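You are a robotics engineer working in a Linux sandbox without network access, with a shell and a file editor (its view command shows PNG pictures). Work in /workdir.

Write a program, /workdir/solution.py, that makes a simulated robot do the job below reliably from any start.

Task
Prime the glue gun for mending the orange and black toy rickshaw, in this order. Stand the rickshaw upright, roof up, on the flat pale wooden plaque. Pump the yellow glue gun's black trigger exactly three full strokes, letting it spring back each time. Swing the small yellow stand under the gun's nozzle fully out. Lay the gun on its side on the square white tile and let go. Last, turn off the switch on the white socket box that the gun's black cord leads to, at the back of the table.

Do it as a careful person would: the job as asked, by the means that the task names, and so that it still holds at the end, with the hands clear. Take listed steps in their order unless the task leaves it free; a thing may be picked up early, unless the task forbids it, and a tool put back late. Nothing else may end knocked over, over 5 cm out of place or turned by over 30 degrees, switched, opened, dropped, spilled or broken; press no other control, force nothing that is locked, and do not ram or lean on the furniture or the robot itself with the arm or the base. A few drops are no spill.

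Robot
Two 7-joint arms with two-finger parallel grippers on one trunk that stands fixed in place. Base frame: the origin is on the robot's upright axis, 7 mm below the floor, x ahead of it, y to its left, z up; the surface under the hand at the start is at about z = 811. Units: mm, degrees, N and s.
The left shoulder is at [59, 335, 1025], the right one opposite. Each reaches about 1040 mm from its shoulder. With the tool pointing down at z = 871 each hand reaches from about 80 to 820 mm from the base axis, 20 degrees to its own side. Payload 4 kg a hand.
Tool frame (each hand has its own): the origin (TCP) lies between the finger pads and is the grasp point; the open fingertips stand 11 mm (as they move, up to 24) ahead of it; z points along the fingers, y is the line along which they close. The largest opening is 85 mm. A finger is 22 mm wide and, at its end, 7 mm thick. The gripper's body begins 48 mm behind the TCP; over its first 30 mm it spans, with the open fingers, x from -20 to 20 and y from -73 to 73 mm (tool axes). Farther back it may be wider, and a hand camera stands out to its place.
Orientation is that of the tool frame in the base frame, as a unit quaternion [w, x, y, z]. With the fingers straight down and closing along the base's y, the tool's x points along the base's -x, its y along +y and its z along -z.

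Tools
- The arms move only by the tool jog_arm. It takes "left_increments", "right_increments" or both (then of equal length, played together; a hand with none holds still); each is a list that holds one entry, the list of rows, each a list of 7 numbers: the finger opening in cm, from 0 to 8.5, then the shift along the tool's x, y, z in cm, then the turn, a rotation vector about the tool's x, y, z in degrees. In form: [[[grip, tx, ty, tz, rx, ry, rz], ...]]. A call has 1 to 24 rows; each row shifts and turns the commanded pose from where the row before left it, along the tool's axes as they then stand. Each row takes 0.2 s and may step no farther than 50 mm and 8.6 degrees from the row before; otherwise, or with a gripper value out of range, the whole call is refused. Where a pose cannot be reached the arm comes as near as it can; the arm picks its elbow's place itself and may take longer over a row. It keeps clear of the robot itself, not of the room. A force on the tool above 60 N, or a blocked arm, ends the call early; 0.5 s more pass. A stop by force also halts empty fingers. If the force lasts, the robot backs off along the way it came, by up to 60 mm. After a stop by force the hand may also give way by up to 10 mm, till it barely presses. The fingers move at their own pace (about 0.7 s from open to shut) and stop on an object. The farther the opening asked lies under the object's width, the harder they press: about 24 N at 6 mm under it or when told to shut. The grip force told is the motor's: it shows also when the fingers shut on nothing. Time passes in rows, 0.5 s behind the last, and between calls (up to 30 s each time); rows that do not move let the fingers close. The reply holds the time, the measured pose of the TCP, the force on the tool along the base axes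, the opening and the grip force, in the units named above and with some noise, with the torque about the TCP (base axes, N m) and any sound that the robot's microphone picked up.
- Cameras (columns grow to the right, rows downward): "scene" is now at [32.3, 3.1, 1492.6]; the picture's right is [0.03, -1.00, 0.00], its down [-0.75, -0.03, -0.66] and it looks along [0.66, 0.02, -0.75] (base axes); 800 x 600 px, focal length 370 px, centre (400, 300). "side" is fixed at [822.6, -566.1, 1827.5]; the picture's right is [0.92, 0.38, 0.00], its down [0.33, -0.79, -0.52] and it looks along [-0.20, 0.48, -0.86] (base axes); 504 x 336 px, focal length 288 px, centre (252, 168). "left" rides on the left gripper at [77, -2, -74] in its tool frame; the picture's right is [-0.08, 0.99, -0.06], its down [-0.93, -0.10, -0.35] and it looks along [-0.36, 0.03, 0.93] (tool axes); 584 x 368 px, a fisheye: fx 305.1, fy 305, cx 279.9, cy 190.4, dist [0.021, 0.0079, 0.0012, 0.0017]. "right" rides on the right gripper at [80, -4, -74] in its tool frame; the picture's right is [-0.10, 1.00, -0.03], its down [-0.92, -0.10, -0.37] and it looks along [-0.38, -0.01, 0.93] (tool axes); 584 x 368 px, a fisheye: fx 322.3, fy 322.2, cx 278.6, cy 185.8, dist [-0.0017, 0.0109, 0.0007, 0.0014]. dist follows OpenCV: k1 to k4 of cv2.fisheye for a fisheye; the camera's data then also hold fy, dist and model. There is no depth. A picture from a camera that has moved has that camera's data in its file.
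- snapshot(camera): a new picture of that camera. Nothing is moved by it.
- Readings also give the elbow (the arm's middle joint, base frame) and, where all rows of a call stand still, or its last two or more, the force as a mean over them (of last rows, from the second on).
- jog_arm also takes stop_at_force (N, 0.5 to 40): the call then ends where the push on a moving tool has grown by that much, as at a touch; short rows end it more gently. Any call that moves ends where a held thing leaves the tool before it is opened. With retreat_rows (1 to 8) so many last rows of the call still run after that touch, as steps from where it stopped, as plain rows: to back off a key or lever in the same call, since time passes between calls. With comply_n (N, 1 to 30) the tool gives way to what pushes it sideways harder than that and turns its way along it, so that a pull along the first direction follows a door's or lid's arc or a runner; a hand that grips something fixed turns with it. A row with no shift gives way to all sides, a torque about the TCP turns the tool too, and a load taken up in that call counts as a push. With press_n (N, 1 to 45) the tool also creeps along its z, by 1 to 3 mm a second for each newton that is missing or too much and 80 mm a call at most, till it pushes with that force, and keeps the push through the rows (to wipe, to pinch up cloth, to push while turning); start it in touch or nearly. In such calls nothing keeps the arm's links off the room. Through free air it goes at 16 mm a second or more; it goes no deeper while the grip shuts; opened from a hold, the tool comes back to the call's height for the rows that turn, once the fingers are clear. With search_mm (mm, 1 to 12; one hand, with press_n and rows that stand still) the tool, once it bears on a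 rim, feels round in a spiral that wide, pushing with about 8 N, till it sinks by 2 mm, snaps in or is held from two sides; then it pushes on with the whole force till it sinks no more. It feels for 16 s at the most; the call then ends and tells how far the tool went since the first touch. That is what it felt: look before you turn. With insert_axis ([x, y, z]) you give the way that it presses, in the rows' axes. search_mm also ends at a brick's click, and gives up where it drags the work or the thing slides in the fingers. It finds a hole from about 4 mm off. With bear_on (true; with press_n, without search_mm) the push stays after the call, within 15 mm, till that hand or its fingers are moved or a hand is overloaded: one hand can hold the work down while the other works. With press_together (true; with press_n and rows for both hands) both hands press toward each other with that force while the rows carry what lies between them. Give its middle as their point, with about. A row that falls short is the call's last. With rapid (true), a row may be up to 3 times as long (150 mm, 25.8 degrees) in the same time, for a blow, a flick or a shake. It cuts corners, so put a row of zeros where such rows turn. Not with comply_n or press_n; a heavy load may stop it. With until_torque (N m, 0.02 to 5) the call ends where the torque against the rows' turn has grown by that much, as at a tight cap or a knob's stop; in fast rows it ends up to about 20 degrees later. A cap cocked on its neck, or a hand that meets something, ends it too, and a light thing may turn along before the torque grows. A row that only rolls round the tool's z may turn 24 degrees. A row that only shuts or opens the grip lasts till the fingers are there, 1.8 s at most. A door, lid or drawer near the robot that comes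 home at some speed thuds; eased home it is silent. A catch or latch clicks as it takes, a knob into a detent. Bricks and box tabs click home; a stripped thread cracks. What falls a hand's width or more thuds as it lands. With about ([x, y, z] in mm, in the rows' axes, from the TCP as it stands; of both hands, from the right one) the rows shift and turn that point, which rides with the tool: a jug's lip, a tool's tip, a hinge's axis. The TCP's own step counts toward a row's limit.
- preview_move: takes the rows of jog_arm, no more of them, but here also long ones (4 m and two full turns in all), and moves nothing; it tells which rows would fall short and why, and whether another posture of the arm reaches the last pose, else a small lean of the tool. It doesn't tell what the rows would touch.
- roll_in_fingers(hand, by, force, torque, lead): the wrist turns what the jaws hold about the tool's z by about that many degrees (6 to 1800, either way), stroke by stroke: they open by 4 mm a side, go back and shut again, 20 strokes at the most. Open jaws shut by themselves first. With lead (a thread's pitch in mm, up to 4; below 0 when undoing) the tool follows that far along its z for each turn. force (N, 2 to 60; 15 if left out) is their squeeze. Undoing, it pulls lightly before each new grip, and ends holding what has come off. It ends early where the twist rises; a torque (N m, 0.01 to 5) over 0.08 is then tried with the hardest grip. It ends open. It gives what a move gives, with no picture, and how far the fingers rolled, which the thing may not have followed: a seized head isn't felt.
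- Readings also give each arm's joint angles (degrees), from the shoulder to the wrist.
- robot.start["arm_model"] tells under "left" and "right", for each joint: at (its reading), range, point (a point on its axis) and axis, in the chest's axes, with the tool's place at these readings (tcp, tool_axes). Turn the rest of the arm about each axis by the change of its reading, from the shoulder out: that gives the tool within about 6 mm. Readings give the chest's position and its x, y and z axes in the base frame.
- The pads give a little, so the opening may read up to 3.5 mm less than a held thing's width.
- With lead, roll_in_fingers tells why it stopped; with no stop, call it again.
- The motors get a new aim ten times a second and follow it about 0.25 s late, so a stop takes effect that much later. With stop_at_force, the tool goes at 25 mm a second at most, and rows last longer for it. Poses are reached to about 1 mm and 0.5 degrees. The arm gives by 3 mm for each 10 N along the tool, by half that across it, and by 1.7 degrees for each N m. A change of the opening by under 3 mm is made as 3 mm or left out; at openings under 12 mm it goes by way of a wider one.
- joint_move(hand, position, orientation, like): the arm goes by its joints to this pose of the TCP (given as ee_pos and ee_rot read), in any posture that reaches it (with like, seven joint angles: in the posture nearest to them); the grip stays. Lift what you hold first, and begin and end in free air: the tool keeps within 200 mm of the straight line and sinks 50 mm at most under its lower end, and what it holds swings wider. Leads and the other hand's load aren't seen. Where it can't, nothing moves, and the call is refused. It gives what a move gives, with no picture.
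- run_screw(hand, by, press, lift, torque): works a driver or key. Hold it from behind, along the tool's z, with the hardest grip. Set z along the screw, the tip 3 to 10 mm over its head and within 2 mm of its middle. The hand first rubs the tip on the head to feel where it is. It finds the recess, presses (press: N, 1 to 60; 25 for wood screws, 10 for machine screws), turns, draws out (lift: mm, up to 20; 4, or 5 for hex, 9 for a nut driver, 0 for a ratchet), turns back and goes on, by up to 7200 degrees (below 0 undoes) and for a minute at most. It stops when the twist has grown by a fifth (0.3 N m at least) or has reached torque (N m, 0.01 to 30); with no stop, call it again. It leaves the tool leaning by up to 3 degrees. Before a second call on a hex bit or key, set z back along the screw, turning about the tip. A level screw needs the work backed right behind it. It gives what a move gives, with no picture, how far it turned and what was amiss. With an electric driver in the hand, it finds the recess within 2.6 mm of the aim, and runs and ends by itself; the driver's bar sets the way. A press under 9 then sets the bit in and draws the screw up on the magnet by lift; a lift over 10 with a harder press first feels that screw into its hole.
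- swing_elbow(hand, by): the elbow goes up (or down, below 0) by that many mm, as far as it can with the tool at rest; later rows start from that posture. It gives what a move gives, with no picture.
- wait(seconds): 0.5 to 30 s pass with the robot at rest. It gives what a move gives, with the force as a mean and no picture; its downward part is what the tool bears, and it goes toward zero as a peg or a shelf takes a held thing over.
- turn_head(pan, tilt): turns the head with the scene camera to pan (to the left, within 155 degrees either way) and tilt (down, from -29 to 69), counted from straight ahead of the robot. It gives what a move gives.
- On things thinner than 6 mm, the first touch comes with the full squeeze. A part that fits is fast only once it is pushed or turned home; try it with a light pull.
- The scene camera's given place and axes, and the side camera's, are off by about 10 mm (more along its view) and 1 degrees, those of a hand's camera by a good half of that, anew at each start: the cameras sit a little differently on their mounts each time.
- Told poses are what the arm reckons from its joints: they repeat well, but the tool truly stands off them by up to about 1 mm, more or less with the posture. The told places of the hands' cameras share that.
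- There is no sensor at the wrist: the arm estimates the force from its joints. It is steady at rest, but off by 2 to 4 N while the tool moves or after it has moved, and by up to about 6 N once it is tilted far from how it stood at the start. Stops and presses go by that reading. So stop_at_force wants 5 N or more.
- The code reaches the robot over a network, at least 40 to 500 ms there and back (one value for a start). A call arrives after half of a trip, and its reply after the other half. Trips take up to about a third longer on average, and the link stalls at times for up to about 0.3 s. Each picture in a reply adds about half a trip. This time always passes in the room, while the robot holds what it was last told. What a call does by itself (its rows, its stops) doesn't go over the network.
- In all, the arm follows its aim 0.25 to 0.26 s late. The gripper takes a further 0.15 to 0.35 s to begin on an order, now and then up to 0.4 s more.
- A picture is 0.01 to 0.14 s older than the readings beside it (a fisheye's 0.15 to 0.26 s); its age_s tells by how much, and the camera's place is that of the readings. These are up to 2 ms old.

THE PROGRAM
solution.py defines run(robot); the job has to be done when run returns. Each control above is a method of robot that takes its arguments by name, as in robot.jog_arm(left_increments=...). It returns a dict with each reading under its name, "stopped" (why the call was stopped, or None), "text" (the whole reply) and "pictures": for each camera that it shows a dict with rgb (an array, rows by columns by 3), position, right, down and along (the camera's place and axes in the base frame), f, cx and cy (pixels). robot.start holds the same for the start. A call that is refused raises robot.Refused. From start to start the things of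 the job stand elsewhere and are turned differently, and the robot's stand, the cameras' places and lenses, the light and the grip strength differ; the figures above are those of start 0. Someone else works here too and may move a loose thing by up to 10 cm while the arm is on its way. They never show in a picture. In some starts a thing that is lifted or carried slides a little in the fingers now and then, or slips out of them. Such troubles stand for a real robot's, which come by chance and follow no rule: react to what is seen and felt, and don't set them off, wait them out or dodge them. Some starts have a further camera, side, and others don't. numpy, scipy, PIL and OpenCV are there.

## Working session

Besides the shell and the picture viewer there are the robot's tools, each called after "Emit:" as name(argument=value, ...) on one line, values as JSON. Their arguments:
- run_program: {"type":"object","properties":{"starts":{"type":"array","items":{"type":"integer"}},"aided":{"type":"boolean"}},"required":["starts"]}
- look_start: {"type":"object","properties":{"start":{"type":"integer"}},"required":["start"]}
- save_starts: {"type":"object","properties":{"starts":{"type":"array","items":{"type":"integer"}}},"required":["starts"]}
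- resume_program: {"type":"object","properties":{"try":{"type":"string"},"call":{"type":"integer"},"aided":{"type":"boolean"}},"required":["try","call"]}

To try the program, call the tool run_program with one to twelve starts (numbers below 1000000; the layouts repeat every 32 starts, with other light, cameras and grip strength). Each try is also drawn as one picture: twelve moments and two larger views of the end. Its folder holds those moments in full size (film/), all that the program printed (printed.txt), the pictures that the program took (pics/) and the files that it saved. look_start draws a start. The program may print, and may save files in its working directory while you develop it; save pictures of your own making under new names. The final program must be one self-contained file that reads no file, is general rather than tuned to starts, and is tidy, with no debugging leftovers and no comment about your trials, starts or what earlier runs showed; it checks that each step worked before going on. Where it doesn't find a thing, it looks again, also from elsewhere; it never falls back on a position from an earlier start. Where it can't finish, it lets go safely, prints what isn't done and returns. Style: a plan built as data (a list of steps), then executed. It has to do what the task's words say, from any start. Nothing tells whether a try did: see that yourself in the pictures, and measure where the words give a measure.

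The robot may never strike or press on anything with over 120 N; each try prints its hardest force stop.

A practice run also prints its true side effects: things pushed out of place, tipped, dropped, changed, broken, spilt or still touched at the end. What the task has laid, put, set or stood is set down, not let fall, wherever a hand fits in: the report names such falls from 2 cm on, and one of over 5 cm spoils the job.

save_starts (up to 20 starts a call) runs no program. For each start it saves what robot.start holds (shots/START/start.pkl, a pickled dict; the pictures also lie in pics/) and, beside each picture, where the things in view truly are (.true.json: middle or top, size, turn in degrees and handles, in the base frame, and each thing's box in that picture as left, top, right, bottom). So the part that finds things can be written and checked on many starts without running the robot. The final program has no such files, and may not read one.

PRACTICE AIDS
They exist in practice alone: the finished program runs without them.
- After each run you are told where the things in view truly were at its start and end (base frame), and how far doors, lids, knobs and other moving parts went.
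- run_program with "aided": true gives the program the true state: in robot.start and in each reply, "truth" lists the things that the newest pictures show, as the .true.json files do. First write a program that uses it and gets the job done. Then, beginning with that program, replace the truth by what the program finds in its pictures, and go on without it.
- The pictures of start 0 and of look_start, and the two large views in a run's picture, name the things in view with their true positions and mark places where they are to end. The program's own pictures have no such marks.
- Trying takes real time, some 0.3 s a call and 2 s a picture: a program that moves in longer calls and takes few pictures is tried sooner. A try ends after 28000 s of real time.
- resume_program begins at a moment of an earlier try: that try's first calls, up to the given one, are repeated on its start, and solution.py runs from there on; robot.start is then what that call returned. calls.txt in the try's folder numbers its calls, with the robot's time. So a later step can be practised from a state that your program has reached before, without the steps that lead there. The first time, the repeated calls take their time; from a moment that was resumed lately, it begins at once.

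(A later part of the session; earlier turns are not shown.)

View /tmp/m.png

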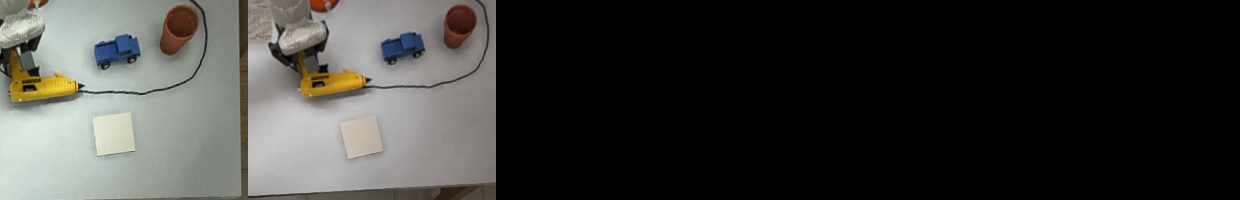

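```bash
cd /workdir && ls dev && wc -l dev/p*.py && cat dev/x_cord.py
```

```text
at.sh
base0.py
base1.py
build.py
cam.py
devlib.py
devnotes.py
ed.py
fitshape.py
lg.sh
mont.py
p1_geom.py
p2_vision.py
p3_robot.py
p4_job.py
pics.py
saucer.py
sec.sh
strip.py
sum.sh
sw.py
top.py
tr.py
x_cord.py
x_short.py
x_sw.py
x_trig.py
  275 dev/p1_geom.py
  349 dev/p2_vision.py
  238 dev/p3_robot.py
  543 dev/p4_job.py
    8 dev/pics.py
 1413 total
def true_gun():
    T=_D['truth']; g=T['glue gun']; ex=unit(-np.array(T['glue gun trigger']['axis'])); ez=np.array(T['glue gun stand']['axis']); ez=unit(ez-ex*(ex@ez))
    return Pose(np.array(g['centre']),np.c_[ex,np.cross(ez,ex),ez],g['size'][0]/223)
def run(robot):
    job=Job(robot); body=job.body; note_reply(robot.start); hand=job.hand
    body.overview(); t0=np.array(_D['truth']['ceramic tile']['centre']); top=t0+3*UP
    body.headroom=top[2]+170; hand.look()
    job.places[GUN]=g0=true_gun(); k=g0.k; job.held=GUN; job.held_width=38*k; hand.grip=38*k-16
    here=g0.at(GUN_MIDDLE); tr0=np.array(_D['truth']['toy truck']['centre'])
    def rec(*a): T=_D['truth']; note('RES',*a,'tile',np.array(T['ceramic tile']['centre'])-t0,'truck',np.array(T['toy truck']['centre'])-tr0,T['toy truck']['yaw'],'gun',T['glue gun']['yaw'],T['glue gun']['tilt'],true_gun().at(GUN_MIDDLE)-t0)
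    for f,yaw,h in STEPS:
        job.carry(gun_over(at_height(here+f*(top-here),top[2]+h),yaw,k)); body.overview(); rec(f,yaw,h)
    job.set_down(top[2]); hand.park(); body.overview(); rec('end')
STEPS=[(0,5,20),(0.1,95,20),(0.45,140,20),(1,145,14)]
```

```bash
cd /workdir && cat dev/p4_job.py
```

```text
# ---------------------------------------------------------------- where the hands go

HOVER = 130          # the hand looks from this far before it goes in
CLEARANCE = 14       # of a carried thing over what it is to be set on
TRIGGER_SPAN = 76.5  # from the back of the handle to the front of the released trigger
TRIGGER_TRAVEL = 15
GUN_MIDDLE = np.array([-9, -15, -16])  # of the side on which the gun lies
HELD_YAW = -85       # of the held gun: the nozzle points to the free hand
BRACED_YAW = -60     # of the gun when one hand squeezes it and the other holds its barrel
LAID_TURN = -120     # of the gun from its saucer to the tile: the cord then passes under the handle, not the barrel
CORD_LIFT = 76       # so much higher, the gun takes its cord over the tile's edge instead of against it


def rickshaw_grasps(toy):
    """Across the hood, leaning along the toy as far as the reach asks for."""
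    for heading, pitch, swivel, roll in product((0, 180), range(0, 61, 5), (0, -12, 12), (0, -8, 8)):
        along = 10 if heading and pitch > 25 else -22
        axes = rot_z(swivel) @ toy.R @ rot([roll, 0, 0]) @ tool_axes(heading, pitch, heading)
        yield pitch / 10 + abs(swivel) / 3 + abs(roll) / 2 + heading / 180, Pose(toy.at([along, 0, 16]), axes)


def rickshaw_push(toy, way):
    """A corner of the shut fingers, pointing along the way, low against the near side of the rickshaw's front."""
    side = np.sign(wrap(toy.yaw - way))
    axes = tool_axes(way + 90 * side, 55, way)
    return Pose(toy.at([36, 22 * side, -14]) - axes @ [-11, 0, fingertip(0)], axes)


def barrel_grasps(gun):
    for pitch in range(-21, 46, 3):
        yield abs(pitch), Pose(gun.at([18, -52, 12]), gun.R @ tool_axes(0, pitch, 0))


def barrel_brace(gun):
    """Across the barrel behind the folded stand, leaning away from the hand at the trigger."""
    return Pose(gun.at([39, -53, 11]), gun.R @ tool_axes(0, 22, 180))


def handle_grasps(gun):
    for heading, pitch in product((-73, 107), (0, 10, -10, 20, -20, 30)):
        yield abs(pitch), Pose(gun.at([-61.5, 6, 0]), gun.R @ tool_axes(heading, pitch, -73)).backed(14 + abs(pitch) / 8)


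def trigger_grasps(gun):
    """One finger behind the handle and one in front of the trigger."""
    for cost, axes in enumerate((gun.R, rot_z(gun.yaw))):
        yield cost, Pose(gun.at([-39, -14, 0]), axes @ tool_axes(-90)).backed(8)


def stand_push(gun, angle):
    """Shut fingers against the end of the stand when it points at that angle, leaning away from the other hand."""
    tips = gun.at(STAND_PIVOT) + gun.R @ rot_z(angle) @ [21 * gun.k + 11, -11, -8]
    return Pose(tips, gun.R @ tool_axes(angle, 20, 180)).backed(fingertip(0))


def rocker_pushes(socket):
    """The lower edge of the shut fingers on the OFF end of the rocker."""
    for lean in range(40, 62, 3):
        axes = tool_axes(socket.yaw, lean, socket.yaw)
        yield lean, Pose(socket.at([-13.5, 0, 5.5]) - axes @ [-11, 0, fingertip(0)], axes)


def rickshaw_goals(plaque):
    """Poses of the rickshaw a little above the middle of the plaque, best along its length."""
    top = plaque.at([0, 0, PLAQUE.rest]) + CLEARANCE * UP
    for turn in range(0, 360, 15):
        yield abs(wrap(turn, 180)) / 15, RICKSHAW.resting(top, plaque.yaw + turn, top[2], plaque.k)


def gun_goals(tile, yaw):
    top = tile.at([0, 0, TILE.rest]) + CLEARANCE * UP
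    for turn in (0, -5, 5, 10):
        yield abs(turn), gun_over(top, yaw + turn, tile.k)


def gun_over(point, yaw, k):
    """The gun lying level with the middle of its lower side at the point."""
    return Pose(point - k * rot_z(yaw) @ GUN_MIDDLE, rot_z(yaw), k)


def tilt(pose):
    return between(pose.R[:, 2], UP)


def turn_between(a, b):
    return length(rotvec(a.R.T @ b.R))


# ---------------------------------------------------------------- the job

class Job:
    def __init__(self, robot):
        self.body = Body(robot)
        self.hand, self.helper = self.body.left, self.body.right
        self.table = None    # a place on the table top, with the size factor of the things
        self.home = None     # the pose of the gun on its saucer
        self.bench = None    # a free place on the table, behind the gun's saucer
        self.places = {}     # where each thing was last known to be
        self.held = None     # the thing in the hand
        self.held_width = 0
        self.refuge = None   # a pose of the held thing from which it can safely be set down
        self.strokes = 0

    # -------- seeing

    def survey(self):
        """Find the gun, then measure the cameras and the table from views around it."""
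        for overview in self.body.overviews():
            zones = (Pose(np.array([700.0, 50.0, 780.0]), np.eye(3), k) for k in (0.95, 0.83, 1.08))
            gun = next(filter(None, (locate([overview], GUN, zone, 550, 0.08) for zone in zones)), None)
            if gun:
                break
        require(gun, "the glue gun is not in sight")
        middle = overview.eye + (gun.at([0, 100, -GUN.rest]) - overview.eye) * 0.93 / gun.k
        self.body.headroom = middle[2] + 170
        views, anchors = [overview], []
        for arm in self.body.arms:
            views += [arm.view(middle + [0, 50 * side, 0], 310 if side else 280, 75 * side, 15 if side else 35)
                      for side in (arm.sign, 0, -arm.sign)]
            anchors += finger_anchor(views[-3:], arm.pose)
            arm.park()
        level = calibrate(views, middle, anchors)
        self.body.headroom = level + 170
        zone = Pose(at_height(middle, level), np.eye(3), 0.93 * (overview.eye[2] - level) / (overview.eye[2] - middle[2]))
        gun = require(locate(views, GUN, zone, 300, 0.05), "the views of the glue gun do not agree")
        self.table = replace(zone, k=gun.k)
        self.places[GUN] = self.home = gun
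        spots = [at_height(gun.at([-back, -25, 0]), level) for back in range(128, 400, 5)]
        self.bench = next((spot for spot in spots if apart(spot, self.hand.shoulder) < STRETCH - 40), spots[-1])
        note("SURVEY guess", middle[2], "level", level, "k", gun.k, off_truth(GUN, gun), self.body.mounts)  # DEV

    def all_in_sight(self):
        return all(self.seek(shape) for shape in (TILE, PLAQUE, RICKSHAW))

    def zone(self, point):
        return replace(self.table, p=at_height(point, self.table.p[2]))

    def sightings(self, shape):
        """Where a thing seems to be: as seen from the head, then from the hands all over the table."""
        for view in self.body.overviews():
            yield locate([view], shape, self.table, 750)
        spots = [self.bench + offset for offset in ([-130, -80, 0], [0, 350, 0], [330, -450, 0], [-130, 200, 0], [330, 400, 0])]
        for spot in ([self.places[shape].p] if shape in self.places else []) + spots:
            with suppress(Trouble):
                yield locate([self.body.arm_for(spot).view(spot, 450)], shape, self.zone(spot), 350)

    def seek(self, shape):
        """Search the whole table for a thing, and make sure of it from close by."""
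        for guess in filter(None, self.sightings(shape)):
            with suppress(Trouble):
                view = self.body.arm_for(guess.p).view(guess.p, 330, lean=40 if shape is SOCKET else 15)
                self.places[shape] = require(locate([view], shape, self.zone(guess.p), 220), "it is something else")
                note("SEEK", shape.name, off_truth(shape, self.places[shape]))  # DEV
                return self.places[shape]
        raise Trouble(f"the {shape.name} is not in sight")

    def follow(self, shape, views, under=None):
        """Find a thing again in new views, at or near its last place; None if it is not there."""
        if under:
            views = [copy(view) for view in views]
            for view in views:
                view.hide([self.places[under].at(part) for parts in under.layers.values() for part in parts])
        last = self.places[shape]
        pose, agreement = fit(views, shape, last, slack=(8, 8) if shape is self.held else None)
        note("FOLLOW", shape.name, agreement, off_truth(shape, pose))  # DEV
        if agreement < shape.sure:
            unmoved = agreement > 0.55 and apart(pose.p, last.p) < 8
            pose = locate(views, shape, self.zone(last.p), 260) or (pose if unmoved else None)
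            note("  ->", pose and off_truth(shape, pose))  # DEV
        if pose:
            self.places[shape] = pose
        return pose

    def glance(self):
        return [self.hand.look(), self.body.overview()]

    # -------- handling

    def grasp_for(self, shape, grasps, goals=()):
        """The easiest grasp of a thing with which the hand also gets it to one of the goals."""
        pose = self.places[shape]
        grasp = self.hand.easiest(grasps(pose), lambda grasp: not goals or any(
            self.hand.reaches(grasp.carried(pose, goal).shifted(-2 * CLEARANCE * UP)) for _, goal in goals))
        return require(grasp, f"the {shape.name} is out of reach")

    def reach_for(self, shape, grasps, opening, goals=()):
        """Bring the open fingers round a thing, following it if it is moved meanwhile."""
        for _ in range(6):
            self.helper.park()
            aim = self.grasp_for(shape, grasps, goals)
            self.hand.travel(self.hand.within_reach(aim.backed(HOVER)), opening)
            pose = self.follow(shape, self.glance())
            if not pose:
                self.seek(shape)
                continue
            grasp = self.grasp_for(shape, grasps, goals)
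            if length(grasp.p - aim.p) > 25 or turn_between(aim, grasp) > 20:
                continue
            self.hand.move(grasp.backed(50), step=25)
            if not self.stayed(shape, pose):
                continue
            self.hand.feel(grasp, 9)
            if length(self.hand.pose.p - grasp.p) < 4:
                return
            self.hand.back_off(60)
        raise Trouble(f"the fingers did not get round the {shape.name}")

    def stayed(self, shape, pose):
        now = self.follow(shape, [self.hand.look()])
        return now is not None and apart(now.p, pose.p) < 4 and abs(wrap(now.yaw - pose.yaw)) < 4

    def pick_up(self, shape, grasps, width, lift, goals=()):
        width *= self.table.k
        self.reach_for(shape, grasps, width + 22, list(goals))
        self.hand.set_grip(width - 16, 3)
        self.held, self.held_width, self.refuge = shape, width, self.places[shape].shifted(lift * UP)
        require(abs(self.hand.width - width) < 9, f"the fingers missed the {shape.name}")
        self.carry(self.refuge)

    def hand_for(self, goal):
        """The hand's pose that puts the held thing at the goal."""
        return self.hand.pose.carried(self.places[self.held], goal)

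    def easiest_goal(self, goals):
        pose = self.places[self.held]
        hand = self.hand.easiest((cost + turn_between(pose, goal) / 45, self.hand_for(goal)) for cost, goal in goals)
        return hand and pose.carried(self.hand.pose, hand)

    def carry(self, *goals):
        start = self.hand.pose
        try:
            self.hand.move(*[self.hand_for(goal) for goal in goals], step=18, turn=6)
        finally:
            self.places[self.held] = self.places[self.held].carried(start, self.hand.pose)
        require(self.has_hold(), f"the {self.held.name} slipped out of the fingers")

    def has_hold(self):
        return self.held is not None and self.hand.width > self.held_width - 12

    def see_held(self, views):
        require(self.has_hold(), f"the {self.held.name} slipped out of the fingers")
        return require(self.follow(self.held, views), f"the {self.held.name} is not seen in the hand")

    def set_down(self, level):
        """Lower the held thing till it bears on what is at that level, and let go."""
        start = self.hand.pose
        drop = self.held.lowest(self.places[self.held]) - level
        if self.has_hold() and not self.hand.feel(start.shifted(-max(0, drop - 6) * UP), 8):
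            self.hand.feel(start.shifted(-(drop + 4) * UP), 6, step=1.2)
        self.places[self.held] = self.places[self.held].carried(start, self.hand.pose)
        self.held = None
        self.hand.set_grip(self.held_width + 20)
        self.hand.back_off(HOVER)

    def put_on(self, support, goals_on, short=0, hop=0):
        """Set the held thing on a support, after a last look from so far short of it that the support still shows.

        The last stretch is higher by the hop. If the support is gone or out of reach, the thing goes back down.
        """
        start = self.places[self.held]
        goal = self.easiest_goal(goals_on(self.places[support]))
        for _ in range(5):
            if not goal:
                break
            pose, aim = self.places[self.held], goal
            lookout = start.part_way(aim, 1 - short / max(short, apart(start.p, aim.p), 1))
            self.carry(replace(pose, p=at_height(pose.p, max(pose.p[2], aim.p[2]))), lookout)
            views = self.glance()
            self.see_held(views)
            goal = self.follow(support, views, under=self.held) and self.easiest_goal(goals_on(self.places[support]))
            if goal and apart(goal.p, aim.p) < 8:
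                self.carry(self.places[self.held].shifted(hop * UP), goal.shifted(hop * UP), goal)
                return self.set_down(self.places[support].at([0, 0, support.rest])[2])
        self.put_back()
        self.seek(support)
        raise Trouble(f"the {support.name} was not where the hand could get to it")

    def put_back(self):
        """Set the held thing down in a safe place, and see where it is now, also if it has slipped out."""
        shape = self.held
        if self.has_hold():
            with suppress(Trouble):
                self.carry(self.refuge)
        self.set_down(self.table.p[2])
        if not self.follow(shape, self.glance()):
            self.seek(shape)

    def let_go(self):
        """Free both hands safely, whatever they were doing."""
        for arm in (self.helper, self.hand):
            with suppress(Trouble):
                if arm is self.hand and self.held:
                    self.put_back()
                elif arm.pose.p[2] < self.body.headroom - 60:
                    arm.set_grip(arm.width + 24 if arm.width > 5 else arm.grip)
                    arm.back_off(80)
                if arm is self.helper:
                    arm.park()

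    def rests_on(self, shape, support, middle):
        """Whether the thing lies level with that place of it near the middle of the support."""
        views = self.glance()
        pose, base = self.follow(shape, views), self.follow(support, views, under=shape)
        return bool(pose and base) and tilt(pose) < 15 and apart(pose.at(middle), base.p) < 22

    # -------- the rickshaw

    def stand_rickshaw(self):
        if not self.hand.easiest(rickshaw_grasps(self.places[RICKSHAW])):
            self.turn_rickshaw()
        self.pick_up(RICKSHAW, rickshaw_grasps, 52, 2 * PLAQUE.rest + CLEARANCE, rickshaw_goals(self.places[PLAQUE]))
        self.put_on(PLAQUE, rickshaw_goals)

    def turn_rickshaw(self):
        """Swing the front of a far rickshaw away about its rear axle, so that a leaning hand can take it from behind."""
        toy = self.seek(RICKSHAW)
        way = azimuth(toy.p - self.hand.shoulder)
        axle = Pose(toy.at([-28, 0, 0]), np.eye(3))
        pushes = [rickshaw_push(toy.carried(axle, replace(axle, R=rot_z(turn))), way)
                  for turn in np.linspace(0, np.clip(0.7 * wrap(way - toy.yaw), -60, 60), 20)]
        self.hand.travel(pushes[0].backed(HOVER), WIDE_OPEN)
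        require(self.stayed(RICKSHAW, toy), "the rickshaw was moved")
        self.hand.set_grip(0)
        self.hand.move(pushes[0].shifted(-20 * toward(way)), step=20)
        self.hand.play(pushes, stop_at_force=10)
        self.hand.back_off(HOVER)
        self.seek(RICKSHAW)

    def rickshaw_stands(self):
        return self.rests_on(RICKSHAW, PLAQUE, np.zeros(3))

    # -------- the trigger

    def draw_back_gun(self):
        """Lay the gun flat with just its nozzle over the saucer, or nearer still if the trigger is out of reach there."""
        self.hand.park()
        goals = []
        for back, side in product(range(56, 300, 15), range(-40, 130, 20)):
            goal = GUN.resting(self.home.at([-back, side, 0]), self.home.yaw, self.table.p[2] + CLEARANCE, self.home.k)
            rim = goal.at(np.concatenate(GUN.layers["yellow"]))
            crowding = sum(max(0, 100 - np.linalg.norm(rim - self.places[other].p, axis=1).min()) for other in (TILE, PLAQUE))
            if abs(side) <= max(0, back - 90) and self.hand.easiest(trigger_grasps(goal.shifted(25 * goal.R[:, 0]))):
                goals.append((np.hypot(back, side) + 3 * crowding, goal))
        self.pick_up(GUN, barrel_grasps, 45, 14)
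        goal = require(self.easiest_goal(goals), "there is no place for the glue gun within reach")
        self.carry(goal.shifted(-self.home.local(goal.p)[1] * goal.R[:, 1]), goal)
        self.set_down(self.table.p[2])

    def trigger_in_reach(self):
        gun = self.follow(GUN, self.glance())
        return bool(gun and tilt(gun) < 12 and self.hand.easiest(trigger_grasps(gun)))

    def pump_trigger(self):
        opening = TRIGGER_SPAN * self.table.k + 9
        self.reach_for(GUN, trigger_grasps, opening)
        while self.strokes < 3:
            clicks, home = self.body.clicks, False
            try:
                home = self.squeeze() or self.pull_braced()
            finally:
                self.strokes += max(home, self.body.clicks - clicks)
            self.release(opening)
            require(home, "the trigger did not go all the way in")
        self.hand.back_off(HOVER)

    def travel_left(self):
        """How far the squeezed trigger still is from home."""
        return self.hand.width - (TRIGGER_SPAN - TRIGGER_TRAVEL) * self.table.k

    def squeeze(self):
        """Press the trigger with the grip alone, giving way so that the gun stays put. Returns whether it is surely home."""
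        rest = self.grasp_for(GUN, trigger_grasps)
        self.hand.move(rest)
        self.hand.set_grip(self.hand.width - self.travel_left() - 35, 1)
        self.hand.play([rest.shifted(7 * rest.R[:, 1]).backed(4)] * 16)
        note("STROKE", self.strokes, self.travel_left(), self.hand.reading("grip_force"))  # DEV
        require(self.travel_left() > -8, "the fingers missed the trigger")
        return self.travel_left() < (2.4 if self.hand.reading("grip_force") > 30 else 1.2)

    def pull_braced(self):
        """For a trigger too stiff for the grip: the arm pulls on it as well, while the other hand holds the barrel."""
        gun, hand = self.places[GUN], self.hand.pose
        goals = [self.over_bench(yaw, 2) for yaw in (gun.yaw, BRACED_YAW)]
        self.hand.move(*[hand.carried(gun, goal) for goal in goals], step=18, turn=6)
        self.places[GUN] = goals[-1]
        self.helper.travel(barrel_brace(goals[-1]).backed(110), 67)
        brace = barrel_brace(require(self.follow(GUN, [self.helper.look(), self.hand.look()]), "the glue gun is gone"))
        self.helper.move(brace.backed(40))
        require(not self.helper.feel(brace, 9), "the fingers met something beside the barrel")
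        self.helper.set_grip(15, 3)
        way, at_home = self.hand.pose.R[:, 1], []

        def stays_home():
            at_home.append(self.travel_left() < 2.4)
            return sum(at_home) >= 3

        home = self.hand.press(self.hand.pose.shifted(8 * way), way, stays_home)
        self.helper.set_grip(67)
        self.helper.back_off(110)
        return home

    def release(self, opening):
        self.hand.move(self.grasp_for(GUN, trigger_grasps).backed(4), grip=opening)
        for _ in range(4):
            self.body.call("wait", seconds=1.0)
            view = self.hand.look()
            if trigger_is_out(view, require(self.follow(GUN, [view]), "the glue gun is gone from the fingers")):
                return
            self.hand.move(self.grasp_for(GUN, trigger_grasps).backed(4))
        raise Trouble("the trigger did not spring back")

    def trigger_pumped(self):
        return self.strokes == 3

    # -------- the stand

    def hold_gun(self, goals):
        """Hold the gun by its handle, lying level over the bench, in a grasp that gets it to one of the goals."""
        if self.held and not self.easiest_goal(goals):
            self.put_back()
        if not self.held:
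            self.pick_up(GUN, handle_grasps, 38, 22, goals)
            self.carry(self.over_bench(self.places[GUN].yaw), self.over_bench(HELD_YAW))
            self.refuge = self.places[GUN]

    def over_bench(self, yaw, height=24):
        return gun_over(self.bench + height * UP, yaw, self.table.k)

    def swing_stand(self):
        self.hold_gun([(0, self.over_bench(HELD_YAW))])
        angle = self.see_stand() - 28
        gun, clicks = self.places[GUN], self.body.clicks
        self.helper.move(stand_push(gun, angle).backed(35))
        require(not self.helper.feel(stand_push(gun, angle), 9), "the fingers met something beside the stand")
        for end in (STAND_OUT - 1, STAND_OUT + 5, STAND_OUT + 11):
            arc = [stand_push(gun, a) for a in np.linspace(angle, end, 2 + int((end - angle) / 5))]
            if self.helper.play(arc, stop_at_force=35) or self.body.clicks > clicks:
                break
            angle = end
        eased = self.helper.pose.shifted(6 * self.helper.pose.R[:, 1])
        self.helper.move(eased, eased.backed(110), step=20)

    def see_stand(self):
        self.helper.travel(stand_push(self.places[GUN], 35).backed(110), 0)
        view = self.helper.look()
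        angle = stand_angle(view, self.see_held([view, self.hand.look()]))
        note("STAND", angle)  # DEV
        return require(angle, "the stand is not in sight")

    def stand_is_out(self):
        return self.see_stand() > STAND_OUT - 14

    # -------- the tile

    def lay_gun(self):
        self.helper.park()
        goals_on = partial(gun_goals, yaw=self.home.yaw + LAID_TURN)
        self.hold_gun(list(goals_on(self.places[TILE])))
        self.put_on(TILE, goals_on, short=110, hop=CORD_LIFT)

    def gun_lies(self):
        return self.rests_on(GUN, TILE, GUN_MIDDLE)

    # -------- the switch

    def turn_off(self):
        arm = self.body.arm_for(self.seek(SOCKET).p)
        socket = self.see_socket(arm)
        push = require(arm.easiest(rocker_pushes(socket)), "the switch is out of reach")
        arm.set_grip(0)
        arm.move(push.shifted(38 * UP).backed(20), push.shifted(17 * UP), step=20)
        clicks = self.body.clicks
        arm.press(push.shifted(-6 * UP), unit(socket.R @ [-0.06, 0, -1]), lambda: self.body.clicks > clicks)
        arm.move(push.shifted(38 * UP).backed(20))

    def see_socket(self, arm):
        views = [arm.look()]
        for distance in (260, 190):
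            views.insert(0, arm.view(self.places[SOCKET].at([0, 30, 0]), distance, lean=40))
            socket, agreement = fit_switch(views[:2], self.places[SOCKET])
            note("SOCKET", agreement, off_truth(SOCKET, socket))  # DEV
            require(agreement > 0.55, "the switch is not where it seemed to be")
            self.places[SOCKET] = socket
        return socket

    def lamp_is_dark(self):
        socket = self.places[SOCKET]
        view = self.body.arm_for(socket.p).view(socket.at([0, 30, 0]), 220, lean=40)
        lit, dark = (fit_switch([view], socket, state)[1] for state in (True, False))
        note("LAMP", lit, dark)  # DEV
        return dark > max(lit, 0.4)


# ---------------------------------------------------------------- the plan

@dataclass
class Step:
    name: str
    act: Callable
    check: Callable
    tries: int


PLAN = [
    Step("find the things on the table", Job.survey, Job.all_in_sight, 2),
    Step("stand the rickshaw on the plaque", Job.stand_rickshaw, Job.rickshaw_stands, 6),
    Step("draw the glue gun back on its saucer", Job.draw_back_gun, Job.trigger_in_reach, 6),
    Step("pump the trigger three full strokes", Job.pump_trigger, Job.trigger_pumped, 5),
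    Step("swing the stand fully out", Job.swing_stand, Job.stand_is_out, 6),
    Step("lay the glue gun on the tile", Job.lay_gun, Job.gun_lies, 6),
    Step("turn off the switch on the socket box", Job.turn_off, Job.lamp_is_dark, 4),
]


def carry_out(job, step):
    for _ in range(step.tries):
        note("=====", step.name)  # DEV
        try:
            step.act(job)
            if step.check(job):
                return True
            print(f"{step.name}: the check failed")
        except Trouble as trouble:
            print(f"{step.name}: {trouble}")
            note("TROUBLE", trouble)  # DEV
            job.let_go()
    return False


def run(robot):
    job = Job(robot)
    remaining = list(PLAN)
    try:
        while remaining and carry_out(job, remaining[0]):
            remaining.pop(0)
    finally:
        job.let_go()
        for arm in job.body.arms:
            with suppress(Trouble):
                arm.park()
        print("Not done: " + "; ".join(step.name for step in remaining) if remaining else "All steps done.")
```

```bash
cd /workdir && cat dev/p2_vision.py
```

```text
# ---------------------------------------------------------------- colours

def ramp(value, zero, one):
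    return np.clip((value - zero) / (one - zero), 0, 1)


def colour_maps(rgb):
    """For each colour, how well each pixel (0 to 1) fits it, after white balance."""
    image = cv2.GaussianBlur(rgb.astype(np.float32), (0, 0), 0.6) + 1
    value = image.max(2)
    clipped = ramp(image, 238, 252)
    glare = 12 * clipped[..., 0]  # where red is clipped, warm colours drift toward yellow
    pale = image.min(2) > 0.68 * value
    image /= np.median(image[pale & (value >= np.percentile(value[pale], 65))], axis=0) if pale.any() else 255
    image += clipped * (image.max(2, keepdims=True) - image)
    hue, saturation, value = cv2.split(cv2.cvtColor(image, cv2.COLOR_RGB2HSV))
    vivid = ramp(saturation * value, 0.12, 0.3)
    yellow = ramp(hue, 31, 39) * ramp(hue, 72, 62) * ramp(saturation, 0.3, 0.65) * vivid
    orange = ramp(hue, 12, 20) * ramp(hue - glare, 54, 44) * ramp(saturation, 0.3, 0.7) * vivid
    wood = ramp(hue, 15, 25) * ramp(hue - glare, 65, 52) * ramp(saturation * value, 0.1, 0.22) * ramp(saturation, 0.72, 0.55)
    black = ramp(value, 0.5, 0.2)
    return {
        "yellow": yellow,
        "orange": orange,
        "black": black,
        "dark": 1.5 * (1 - value),
        "toy": np.maximum(orange, black),
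        "wood": wood * ramp(value, 0.45, 0.75),
        "white": ramp(saturation, 0.26, 0.17) * ramp(value, 0.5, 0.7),
        "plain": ramp(saturation, 0.45, 0.3) * ramp(value, 0.25, 0.4),
        "log": np.log(image + 0.05),
    }


# ---------------------------------------------------------------- shapes

def loft(squareness, *sections):
    """A convex body through rounded sections, each given as x, least y, most y, least z, most z."""
    angle = np.linspace(0, 2 * np.pi, 16, endpoint=False)
    ring = np.column_stack([np.cos(angle), np.sin(angle)])
    ring = (np.sign(ring) * abs(ring).round(9) ** (2 / squareness) + 1) / 2
    return np.array([[x, y0 + u * (y1 - y0), z0 + v * (z1 - z0)] for x, y0, y1, z0, z1 in sections for u, v in ring])


def box(xs, ys, zs):
    return np.array([[x, y, z] for x in xs for y in ys for z in zs], float)


@dataclass(eq=False)
class Shape:
    """A thing as convex parts of given colours. The first colour is the one it is searched by."""
    name: str
    layers: dict
    rest: float           # height of its origin above what it lies on
    face: float           # height above its origin at which it shows best from above
    period: float = 360   # turn after which it looks the same
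    roll: float = 0       # how it leans at rest
    slack: tuple = (1, 0.2)  # how far its height and tilt may be from those at rest
    sure: float = 0.72    # share of its rim that has to agree for a fit to be trusted by itself

    def resting(self, place, yaw, level, k):
        return Pose(at_height(place, level + self.rest * k), rot_z(yaw) @ rot([self.roll, 0, 0]), k)

    def lowest(self, pose):
        return min(pose.at(part)[:, 2].min() for parts in self.layers.values() for part in parts)


# x runs toward the nozzle, y down the handle, z out of the side that lies up
GUN = Shape("glue gun", {"yellow": [
    loft(3, (-86, -67, -47, -5, 5), (-83, -71.5, -40.5, -12, 12), (-70, -75.5, -30, -16.5, 16.5),
         (-20, -75, -26.5, -15.5, 15.5), (20, -74, -30, -15.5, 15.5), (70, -71.5, -37.5, -14, 14),
         (87.5, -67, -50, -8.5, 8.5), (92.5, -64, -50, -6, 6)),
    loft(3, (-34, -75, -25.5, -13, 13), (-15, -75, -35, -13, 13))[:, [1, 0, 2]],
    loft(3, (-15, -75, -35, -13, 13), (55, -95, -58, -12, 12), (61, -94.5, -61, -8, 8))[:, [1, 0, 2]],
]}, rest=20, face=3, slack=(8, 8))

RICKSHAW_HOOD = [
    loft(4, (-44.5, -24.5, 24.5, 19.5, 25), (-38, -26, 26, 19, 29), (-10, -26.5, 26.5, 19.5, 31),
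         (20, -26, 26, 19, 30), (38.5, -23.5, 23.5, 19, 28)),
    loft(12, (-46, -23.5, 23.5, 2, 22), (-16, -23.5, 23.5, 10.5, 25)),
    loft(12, (36, -24, 24, 3.5, 24.5), (47.5, -20, 20, 0.5, 7)),
]
RICKSHAW_BODY = loft(8, (-48.5, -25, 25, -28.5, -1), (-10, -26, 26, -30.5, 0), (30.5, -24.5, 24.5, -29.5, 0),
                     (45.5, -16, 16, -20.5, 5))
RICKSHAW = Shape("rickshaw", {"orange": RICKSHAW_HOOD, "toy": [np.concatenate([*RICKSHAW_HOOD, RICKSHAW_BODY])]},
                 rest=31.5, face=21, roll=-5, slack=(6, 3))

PLAQUE = Shape("plaque", {"wood": [loft(12, (-6.5, -74, 74, -53, 53), (6.5, -74, 74, -53, 53))[:, [1, 2, 0]]]},
               rest=6.5, face=3, period=180, sure=0.85)
TILE = Shape("tile", {"white": [box((-53, 53), (-53, 53), (2.5, 3.5))]}, rest=3.5, face=3, period=90, sure=0.9)

# the origin is on the face plate, in the middle of the rocker; x runs toward ON and y toward the plug
SOCKET = Shape("socket box", {"black": [box((-17, 17), (65, 100), (0, 24))]}, rest=51, face=0)

# in the tool frame: the pads of the wide open fingers and the links behind them
FINGERS = Shape("fingers", {"dark": [part * [1, side, 1] for side in (1, -1) for part in (
    box((-9.3, 9.6), (41.9, 50), (-29, 9.3)),
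    np.concatenate([box((-7.5, 7.5), (46, 49.7), [2]), box((-7.5, 7.5), (46, 51.6), (-29, -3))]))]}, rest=0, face=0)


# ---------------------------------------------------------------- fitting shapes to pictures

def outline(eye, pose, parts, spacing=3.0):
    """Points along the rim of the parts as the eye sees them, with outward normals, in the pose's frame."""
    eye = pose.local(eye)
    along = unit(-eye)
    right = unit(np.cross(along, np.eye(3)[np.argmin(abs(along))]))
    axes = np.column_stack([right, np.cross(along, right), along])

    def flatten(points):
        seen = (points - eye) @ axes
        return (seen[:, :2] / np.maximum(seen[:, 2:], 1.0) * length(eye)).astype(np.float32)

    rims = [part[cv2.convexHull(flatten(part), returnPoints=False)[:, 0]] for part in parts]
    walls = [unit(np.cross(np.roll(rim, -1, 0) - rim, rim - eye)) for rim in rims]
    points, normals = [], []
    for rim, wall in zip(rims, walls):
        edges = np.roll(rim, -1, 0) - rim
        ends = np.cumsum(np.linalg.norm(edges, axis=1))
        marks = np.arange(spacing / 2, ends[-1], spacing)
        edge = np.searchsorted(ends, marks)
        spots = rim[edge] + edges[edge] - unit(edges[edge]) * (ends[edge] - marks)[:, None]
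        free = np.ones(len(spots), bool)
        for other in walls:
            if other is not wall:
                free &= ((spots - eye) @ other.T).max(1) > 0.5
        points.append(spots[free])
        normals.append(wall[edge][free])
    return np.concatenate(points), np.concatenate(normals)


def edge_offsets(view, colour, points, normals, span):
    """How far along each normal the picture shows the edge, how clearly, and whether the place is in view."""
    pixel = np.linalg.norm(points - view.eye, axis=1).mean() / view.focal[0]
    steps = np.arange(-span - 4 * pixel, span + 4 * pixel, pixel / 3)
    line = points[:, None] + normals[:, None] * steps[:, None]
    profile, seen = view.sample(view.colours["log" if colour == "white" else colour], line)
    slope = -ndimage.gaussian_filter1d(profile, 3, axis=1, order=1) * 10
    drop = np.minimum(edge_strength(slope), 1.5) if colour == "white" else slope
    seen = ndimage.minimum_filter1d(seen, 13, axis=1)
    best = np.argmax(drop * seen / (1 + (steps / (span + pixel)) ** 2), axis=1)
    rows = np.arange(len(points))
    clear = ramp(drop[rows, best], 0.12, 0.4) * seen[rows, best] * (abs(steps[best]) < span + 3 * pixel)
    return steps[best], clear, seen[:, len(steps) // 2], pixel


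def edge_strength(slope):
    """The step in log colour as one number; a change of tint counts more than one of brightness."""
    grey = slope.mean(-1)
    return np.hypot(3 * grey, 14 * np.linalg.norm(slope - grey[..., None], axis=-1))


def find_edges(views, shape, pose, span):
    """For all rim points in view: the point on the shape, the edge seen, its normal, its clearness, a pixel's size."""
    found = []
    for view in views:
        for colour, parts in shape.layers.items():
            local, normals = outline(view.eye, pose, parts)
            points, normals = pose.at(local), normals @ pose.R.T
            offsets, clear, seen, pixel = edge_offsets(view, colour, points, normals, span)
            table = np.column_stack([local, points + normals * offsets[:, None], normals, clear,
                                     np.full(len(local), max(pixel, 0.6)), np.full(len(local), 1 / len(local))])
            found.append(table[seen])
    table = np.concatenate(found)
    return table[:, :3], table[:, 3:6], table[:, 6:9], table[:, 9], table[:, 10], table[:, 11].sum() / len(shape.layers)


def fit(views, shape, guess, slack=None, size_slack=0.0, spans=(14, 9, 5, 3, 2)):
    """The pose near the guess that puts the shape's rim on the edges seen, and the share of the rim that agrees."""
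    rise, tilt = slack or shape.slack
    spread = np.array([spans[0], spans[0], rise, tilt, tilt, spans[0], size_slack])

    def posed(x):
        change = x * spread
        return Pose(guess.p + change[:3], rot(change[3:6]) @ guess.R, guess.k * (1 + change[6]))

    def residuals(x, local, edges, normals, clear, pixel, tolerance):
        errors = ((posed(x).at(local) - edges) * normals).sum(1) / tolerance
        return np.concatenate([0.4 * clear * tolerance / pixel * np.sign(errors) * np.sqrt(np.log1p(errors ** 2)), x])

    x = np.zeros(7)
    for span in spans:
        local, edges, normals, clear, pixel, in_view = find_edges(views, shape, posed(x), span)
        if in_view < 0.25:
            return guess, 0.0
        x = least_squares(residuals, x, args=(local, edges, normals, clear, pixel, np.maximum(pixel, span / 3)),
                          max_nfev=8).x
    agrees = (clear > 0.5) & (abs(((posed(x).at(local) - edges) * normals).sum(1)) < 1.2 + pixel)
    return posed(x), float(np.average(agrees, weights=1 / pixel))


# ---------------------------------------------------------------- searching pictures

CELL = 3.0  # step of the grids that are searched


def footprint(shape):
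    """The shape's first colour as seen from above, on a grid centred on its origin."""
    parts = next(iter(shape.layers.values()))
    half = int(max(abs(part[:, :2]).max() for part in parts) / CELL) + 6
    mask = np.zeros((2 * half + 1, 2 * half + 1), np.uint8)
    for part in parts:
        cv2.fillConvexPoly(mask, cv2.convexHull(np.round(part[:, :2] / CELL + half).astype(np.int32)), 1)
    return mask


def colour_likeness(view, shape, points):
    """High where the shape's colour fills its footprint and ends around it."""
    colour, seen = view.sample(view.colours[next(iter(shape.layers))], points)
    inside = footprint(shape)
    around = cv2.dilate(inside, np.ones((9, 9), np.uint8)) - inside
    return cv2.filter2D(colour * seen, -1, inside / inside.sum() - around / around.sum())


def tile_likeness(view, shape, points):
    """High where four straight edges of the tile's length enclose plain white."""
    log, seen = view.sample(view.colours["log"], points)
    white = view.sample(view.colours["white"], points)[0]
    half = round(shape.layers["white"][0].max() / CELL)
    blur = max(1.0, length(view.eye - points.mean((0, 1))) / view.focal[0] / CELL)
    sides, busy = [], 0
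    for axis in (0, 1):
        slope = ndimage.gaussian_filter1d(log, blur, axis=axis, order=1) * 3.3 * blur
        busy = busy + np.minimum(edge_strength(slope), 1)
        slope /= np.maximum(edge_strength(slope), 1)[..., None]
        halves = ndimage.maximum_filter1d(edge_strength(ndimage.uniform_filter1d(slope, half, axis=1 - axis)), 3, axis)
        line = np.minimum(np.roll(halves, half // 2, 1 - axis), np.roll(halves, -(half // 2), 1 - axis)) * seen
        sides += [np.roll(line, half, axis), np.roll(line, -half, axis)]
    plain = ndimage.uniform_filter(white * seen * ramp(busy, 1.2, 0.4), 2 * half - 5)
    return np.prod(np.array(sides) + 0.02, axis=0) ** 0.25 * plain ** 2


def search(view, shape, likeness, zone, half, count=6):
    """The likeliest resting poses of a shape, with their scores, within half of the zone's place on the table."""
    grid = level_grid(np.array([0, 0, shape.rest + shape.face]), half / zone.k, CELL)
    peaks = []
    for yaw in np.arange(0, shape.period, min(10, shape.period / 24)):
        points = replace(zone, R=rot_z(yaw)).at(grid)
        score = likeness(view, shape, points)
        rows, columns = np.nonzero((score == ndimage.maximum_filter(score, 15)) & (score > 0.05))
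        peaks += [(float(score[r, c]), shape.resting(points[r, c], yaw, zone.p[2], zone.k)) for r, c in zip(rows, columns)]
    best = []
    for score, pose in sorted(peaks, key=lambda peak: -peak[0]):
        if len(best) < count and all(length(pose.p - other.p) > 35 or abs(wrap(pose.yaw - other.yaw, shape.period)) > 100
                                     for _, other in best):
            best.append((score, pose))
    return best


# ---------------------------------------------------------------- the switch

def plate_marks(lit):
    """Shades of the face plate round the rocker, a cell to the mm: the seam, the two words and the lamp."""
    x, y = np.moveaxis(level_grid(np.zeros(3), 40, 1)[..., :2], -1, 0)
    shade = np.zeros(x.shape, np.float32)
    shade[abs(y - 36.5) < 1] = -1
    shade[(abs(x - 30.5) < 4) & (abs(y) < 8.5)] = -0.5
    shade[(abs(x + 30.5) < 4) & (abs(y) < 11.5)] = -0.5
    shade[np.hypot(x, y + 28.7) < 4] = 0.6 if lit else -0.4
    return shade


def detail(image, blur):
    return cv2.GaussianBlur(image, (0, 0), blur) - cv2.GaussianBlur(image, (0, 0), 4 * blur)


def socket_likeness(view, shape, points):
    """High where a black plug sits beside a white plate with the switch's marks."""
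    plug = ndimage.maximum_filter(colour_likeness(view, shape, points + 12 * UP), 5)
    red, seen = view.sample(view.colours["log"][..., 0].copy(), points)
    white = ndimage.uniform_filter(view.sample(view.colours["plain"], points)[0] * seen, round(60 / CELL))
    marks = detail(plate_marks(True), CELL)[1::round(CELL), 1::round(CELL)]
    match = np.pad(cv2.matchTemplate(np.clip(detail(red, 1), -0.08, 0.08), marks, cv2.TM_CCOEFF_NORMED), len(marks) // 2)
    return np.sqrt(np.maximum(plug, 0) * np.maximum(match, 0)) * white


def fit_switch(views, guess, lit=True):
    """The pose of the socket box that puts the plate's marks on those seen, and how well they agree."""
    grid = level_grid(np.zeros(3), 40, 1)
    reds = [view.colours["log"][..., 0].copy() for view in views]

    def posed(x):
        return replace(guess, p=guess.p + x[:3], R=rot_z(x[3]) @ guess.R)

    def mismatch(x, marks, blur):
        agreement = [unit(detail(view.sample(red, posed(x).at(grid))[0], blur).ravel()) @ marks
                     for view, red in zip(views, reds)]
        return (x[2] / 60) ** 2 - np.mean(agreement)

    x = np.zeros(4)
    for blur in (3.0, 1.5):
        best = minimize(mismatch, x, args=(unit(detail(plate_marks(lit), blur).ravel()), blur), method="Nelder-Mead",
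                        options={"initial_simplex": x + blur * np.eye(5, 4), "xatol": 0.1, "fatol": 1e-3})
        x = best.x
    return posed(x), -float(best.fun)


# ---------------------------------------------------------------- finding things

def locate(views, shape, zone, half, size_slack=0.0):
    """Search one view after the other for a thing that all of them bear out; None if there is none."""
    likeness = {TILE: tile_likeness, SOCKET: socket_likeness}.get(shape, colour_likeness)
    for view in views:
        rated = []
        for score, guess in search(view, shape, likeness, zone, half):
            if shape is SOCKET:
                pose, agreement = fit_switch(views, guess)
                merit = 2.5 * score * agreement * fit(views, shape, pose, spans=(5, 3))[1]
            else:
                pose, agreement = fit(views, shape, guess, size_slack=size_slack)
                merit = score * agreement ** 2
            rated.append((merit, pose))
        merit, pose = max(rated, key=lambda entry: entry[0], default=(0, None))
        note("locate", shape.name, view.camera, [round(entry[0], 2) for entry in rated])  # DEV
        if merit > 0.42:
            return pose
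    return None


def finger_anchor(views, hand):
    """Ties a hand's camera to its open fingers, which stand out in the mean of its views. The hand is that of the last."""
    mean = views[-1].showing(np.mean([view.rgb for view in views], axis=0))
    shown, agreement = max((fit([mean], FINGERS, hand.shifted(depth * mean.axes[:, 2]), slack=(10, 0.3), spans=(9, 5, 3, 1.5, 1, 0.7))
                            for depth in (0, -10, 10)), key=lambda result: result[1])
    note("anchor", hand.local(shown.p), agreement)  # DEV
    return [(views[-1], hand.p, shown.p)] if agreement > 0.55 else []


STAND_PIVOT = np.array([60, -38.5, 0])
STAND_OUT = 140  # direction in the gun's frame of the stand when it is fully out
STAND_HALF_WIDTH = 12  # as an angle about its pivot


def stand_angle(view, gun):
    """The direction of the stand in the gun's frame, by its edge on the nozzle's side; None if it is not seen."""
    angles = np.arange(15.0, 160.0)
    spokes = STAND_PIVOT + np.array([[radius * toward(a) for radius in range(21, 28)] for a in angles])
    yellow, seen = view.sample(view.colours["yellow"], gun.at(spokes))
    band = ndimage.uniform_filter1d((yellow * seen).mean(1), 9)
    rise = (band[10:] - band[:-10]) * seen.all(1)[:-10]
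    return float(angles[5 + np.argmax(rise)] + STAND_HALF_WIDTH) if rise.max() > 0.3 else None


def trigger_is_out(view, gun):
    """Whether the trigger fills the place where its front lies when it has sprung back."""
    black, seen = view.sample(view.colours["black"], gun.at(box((-12, -10), (-18, -14, -10), [4])))
    return not seen.any() or black[seen].mean() > 0.4
```

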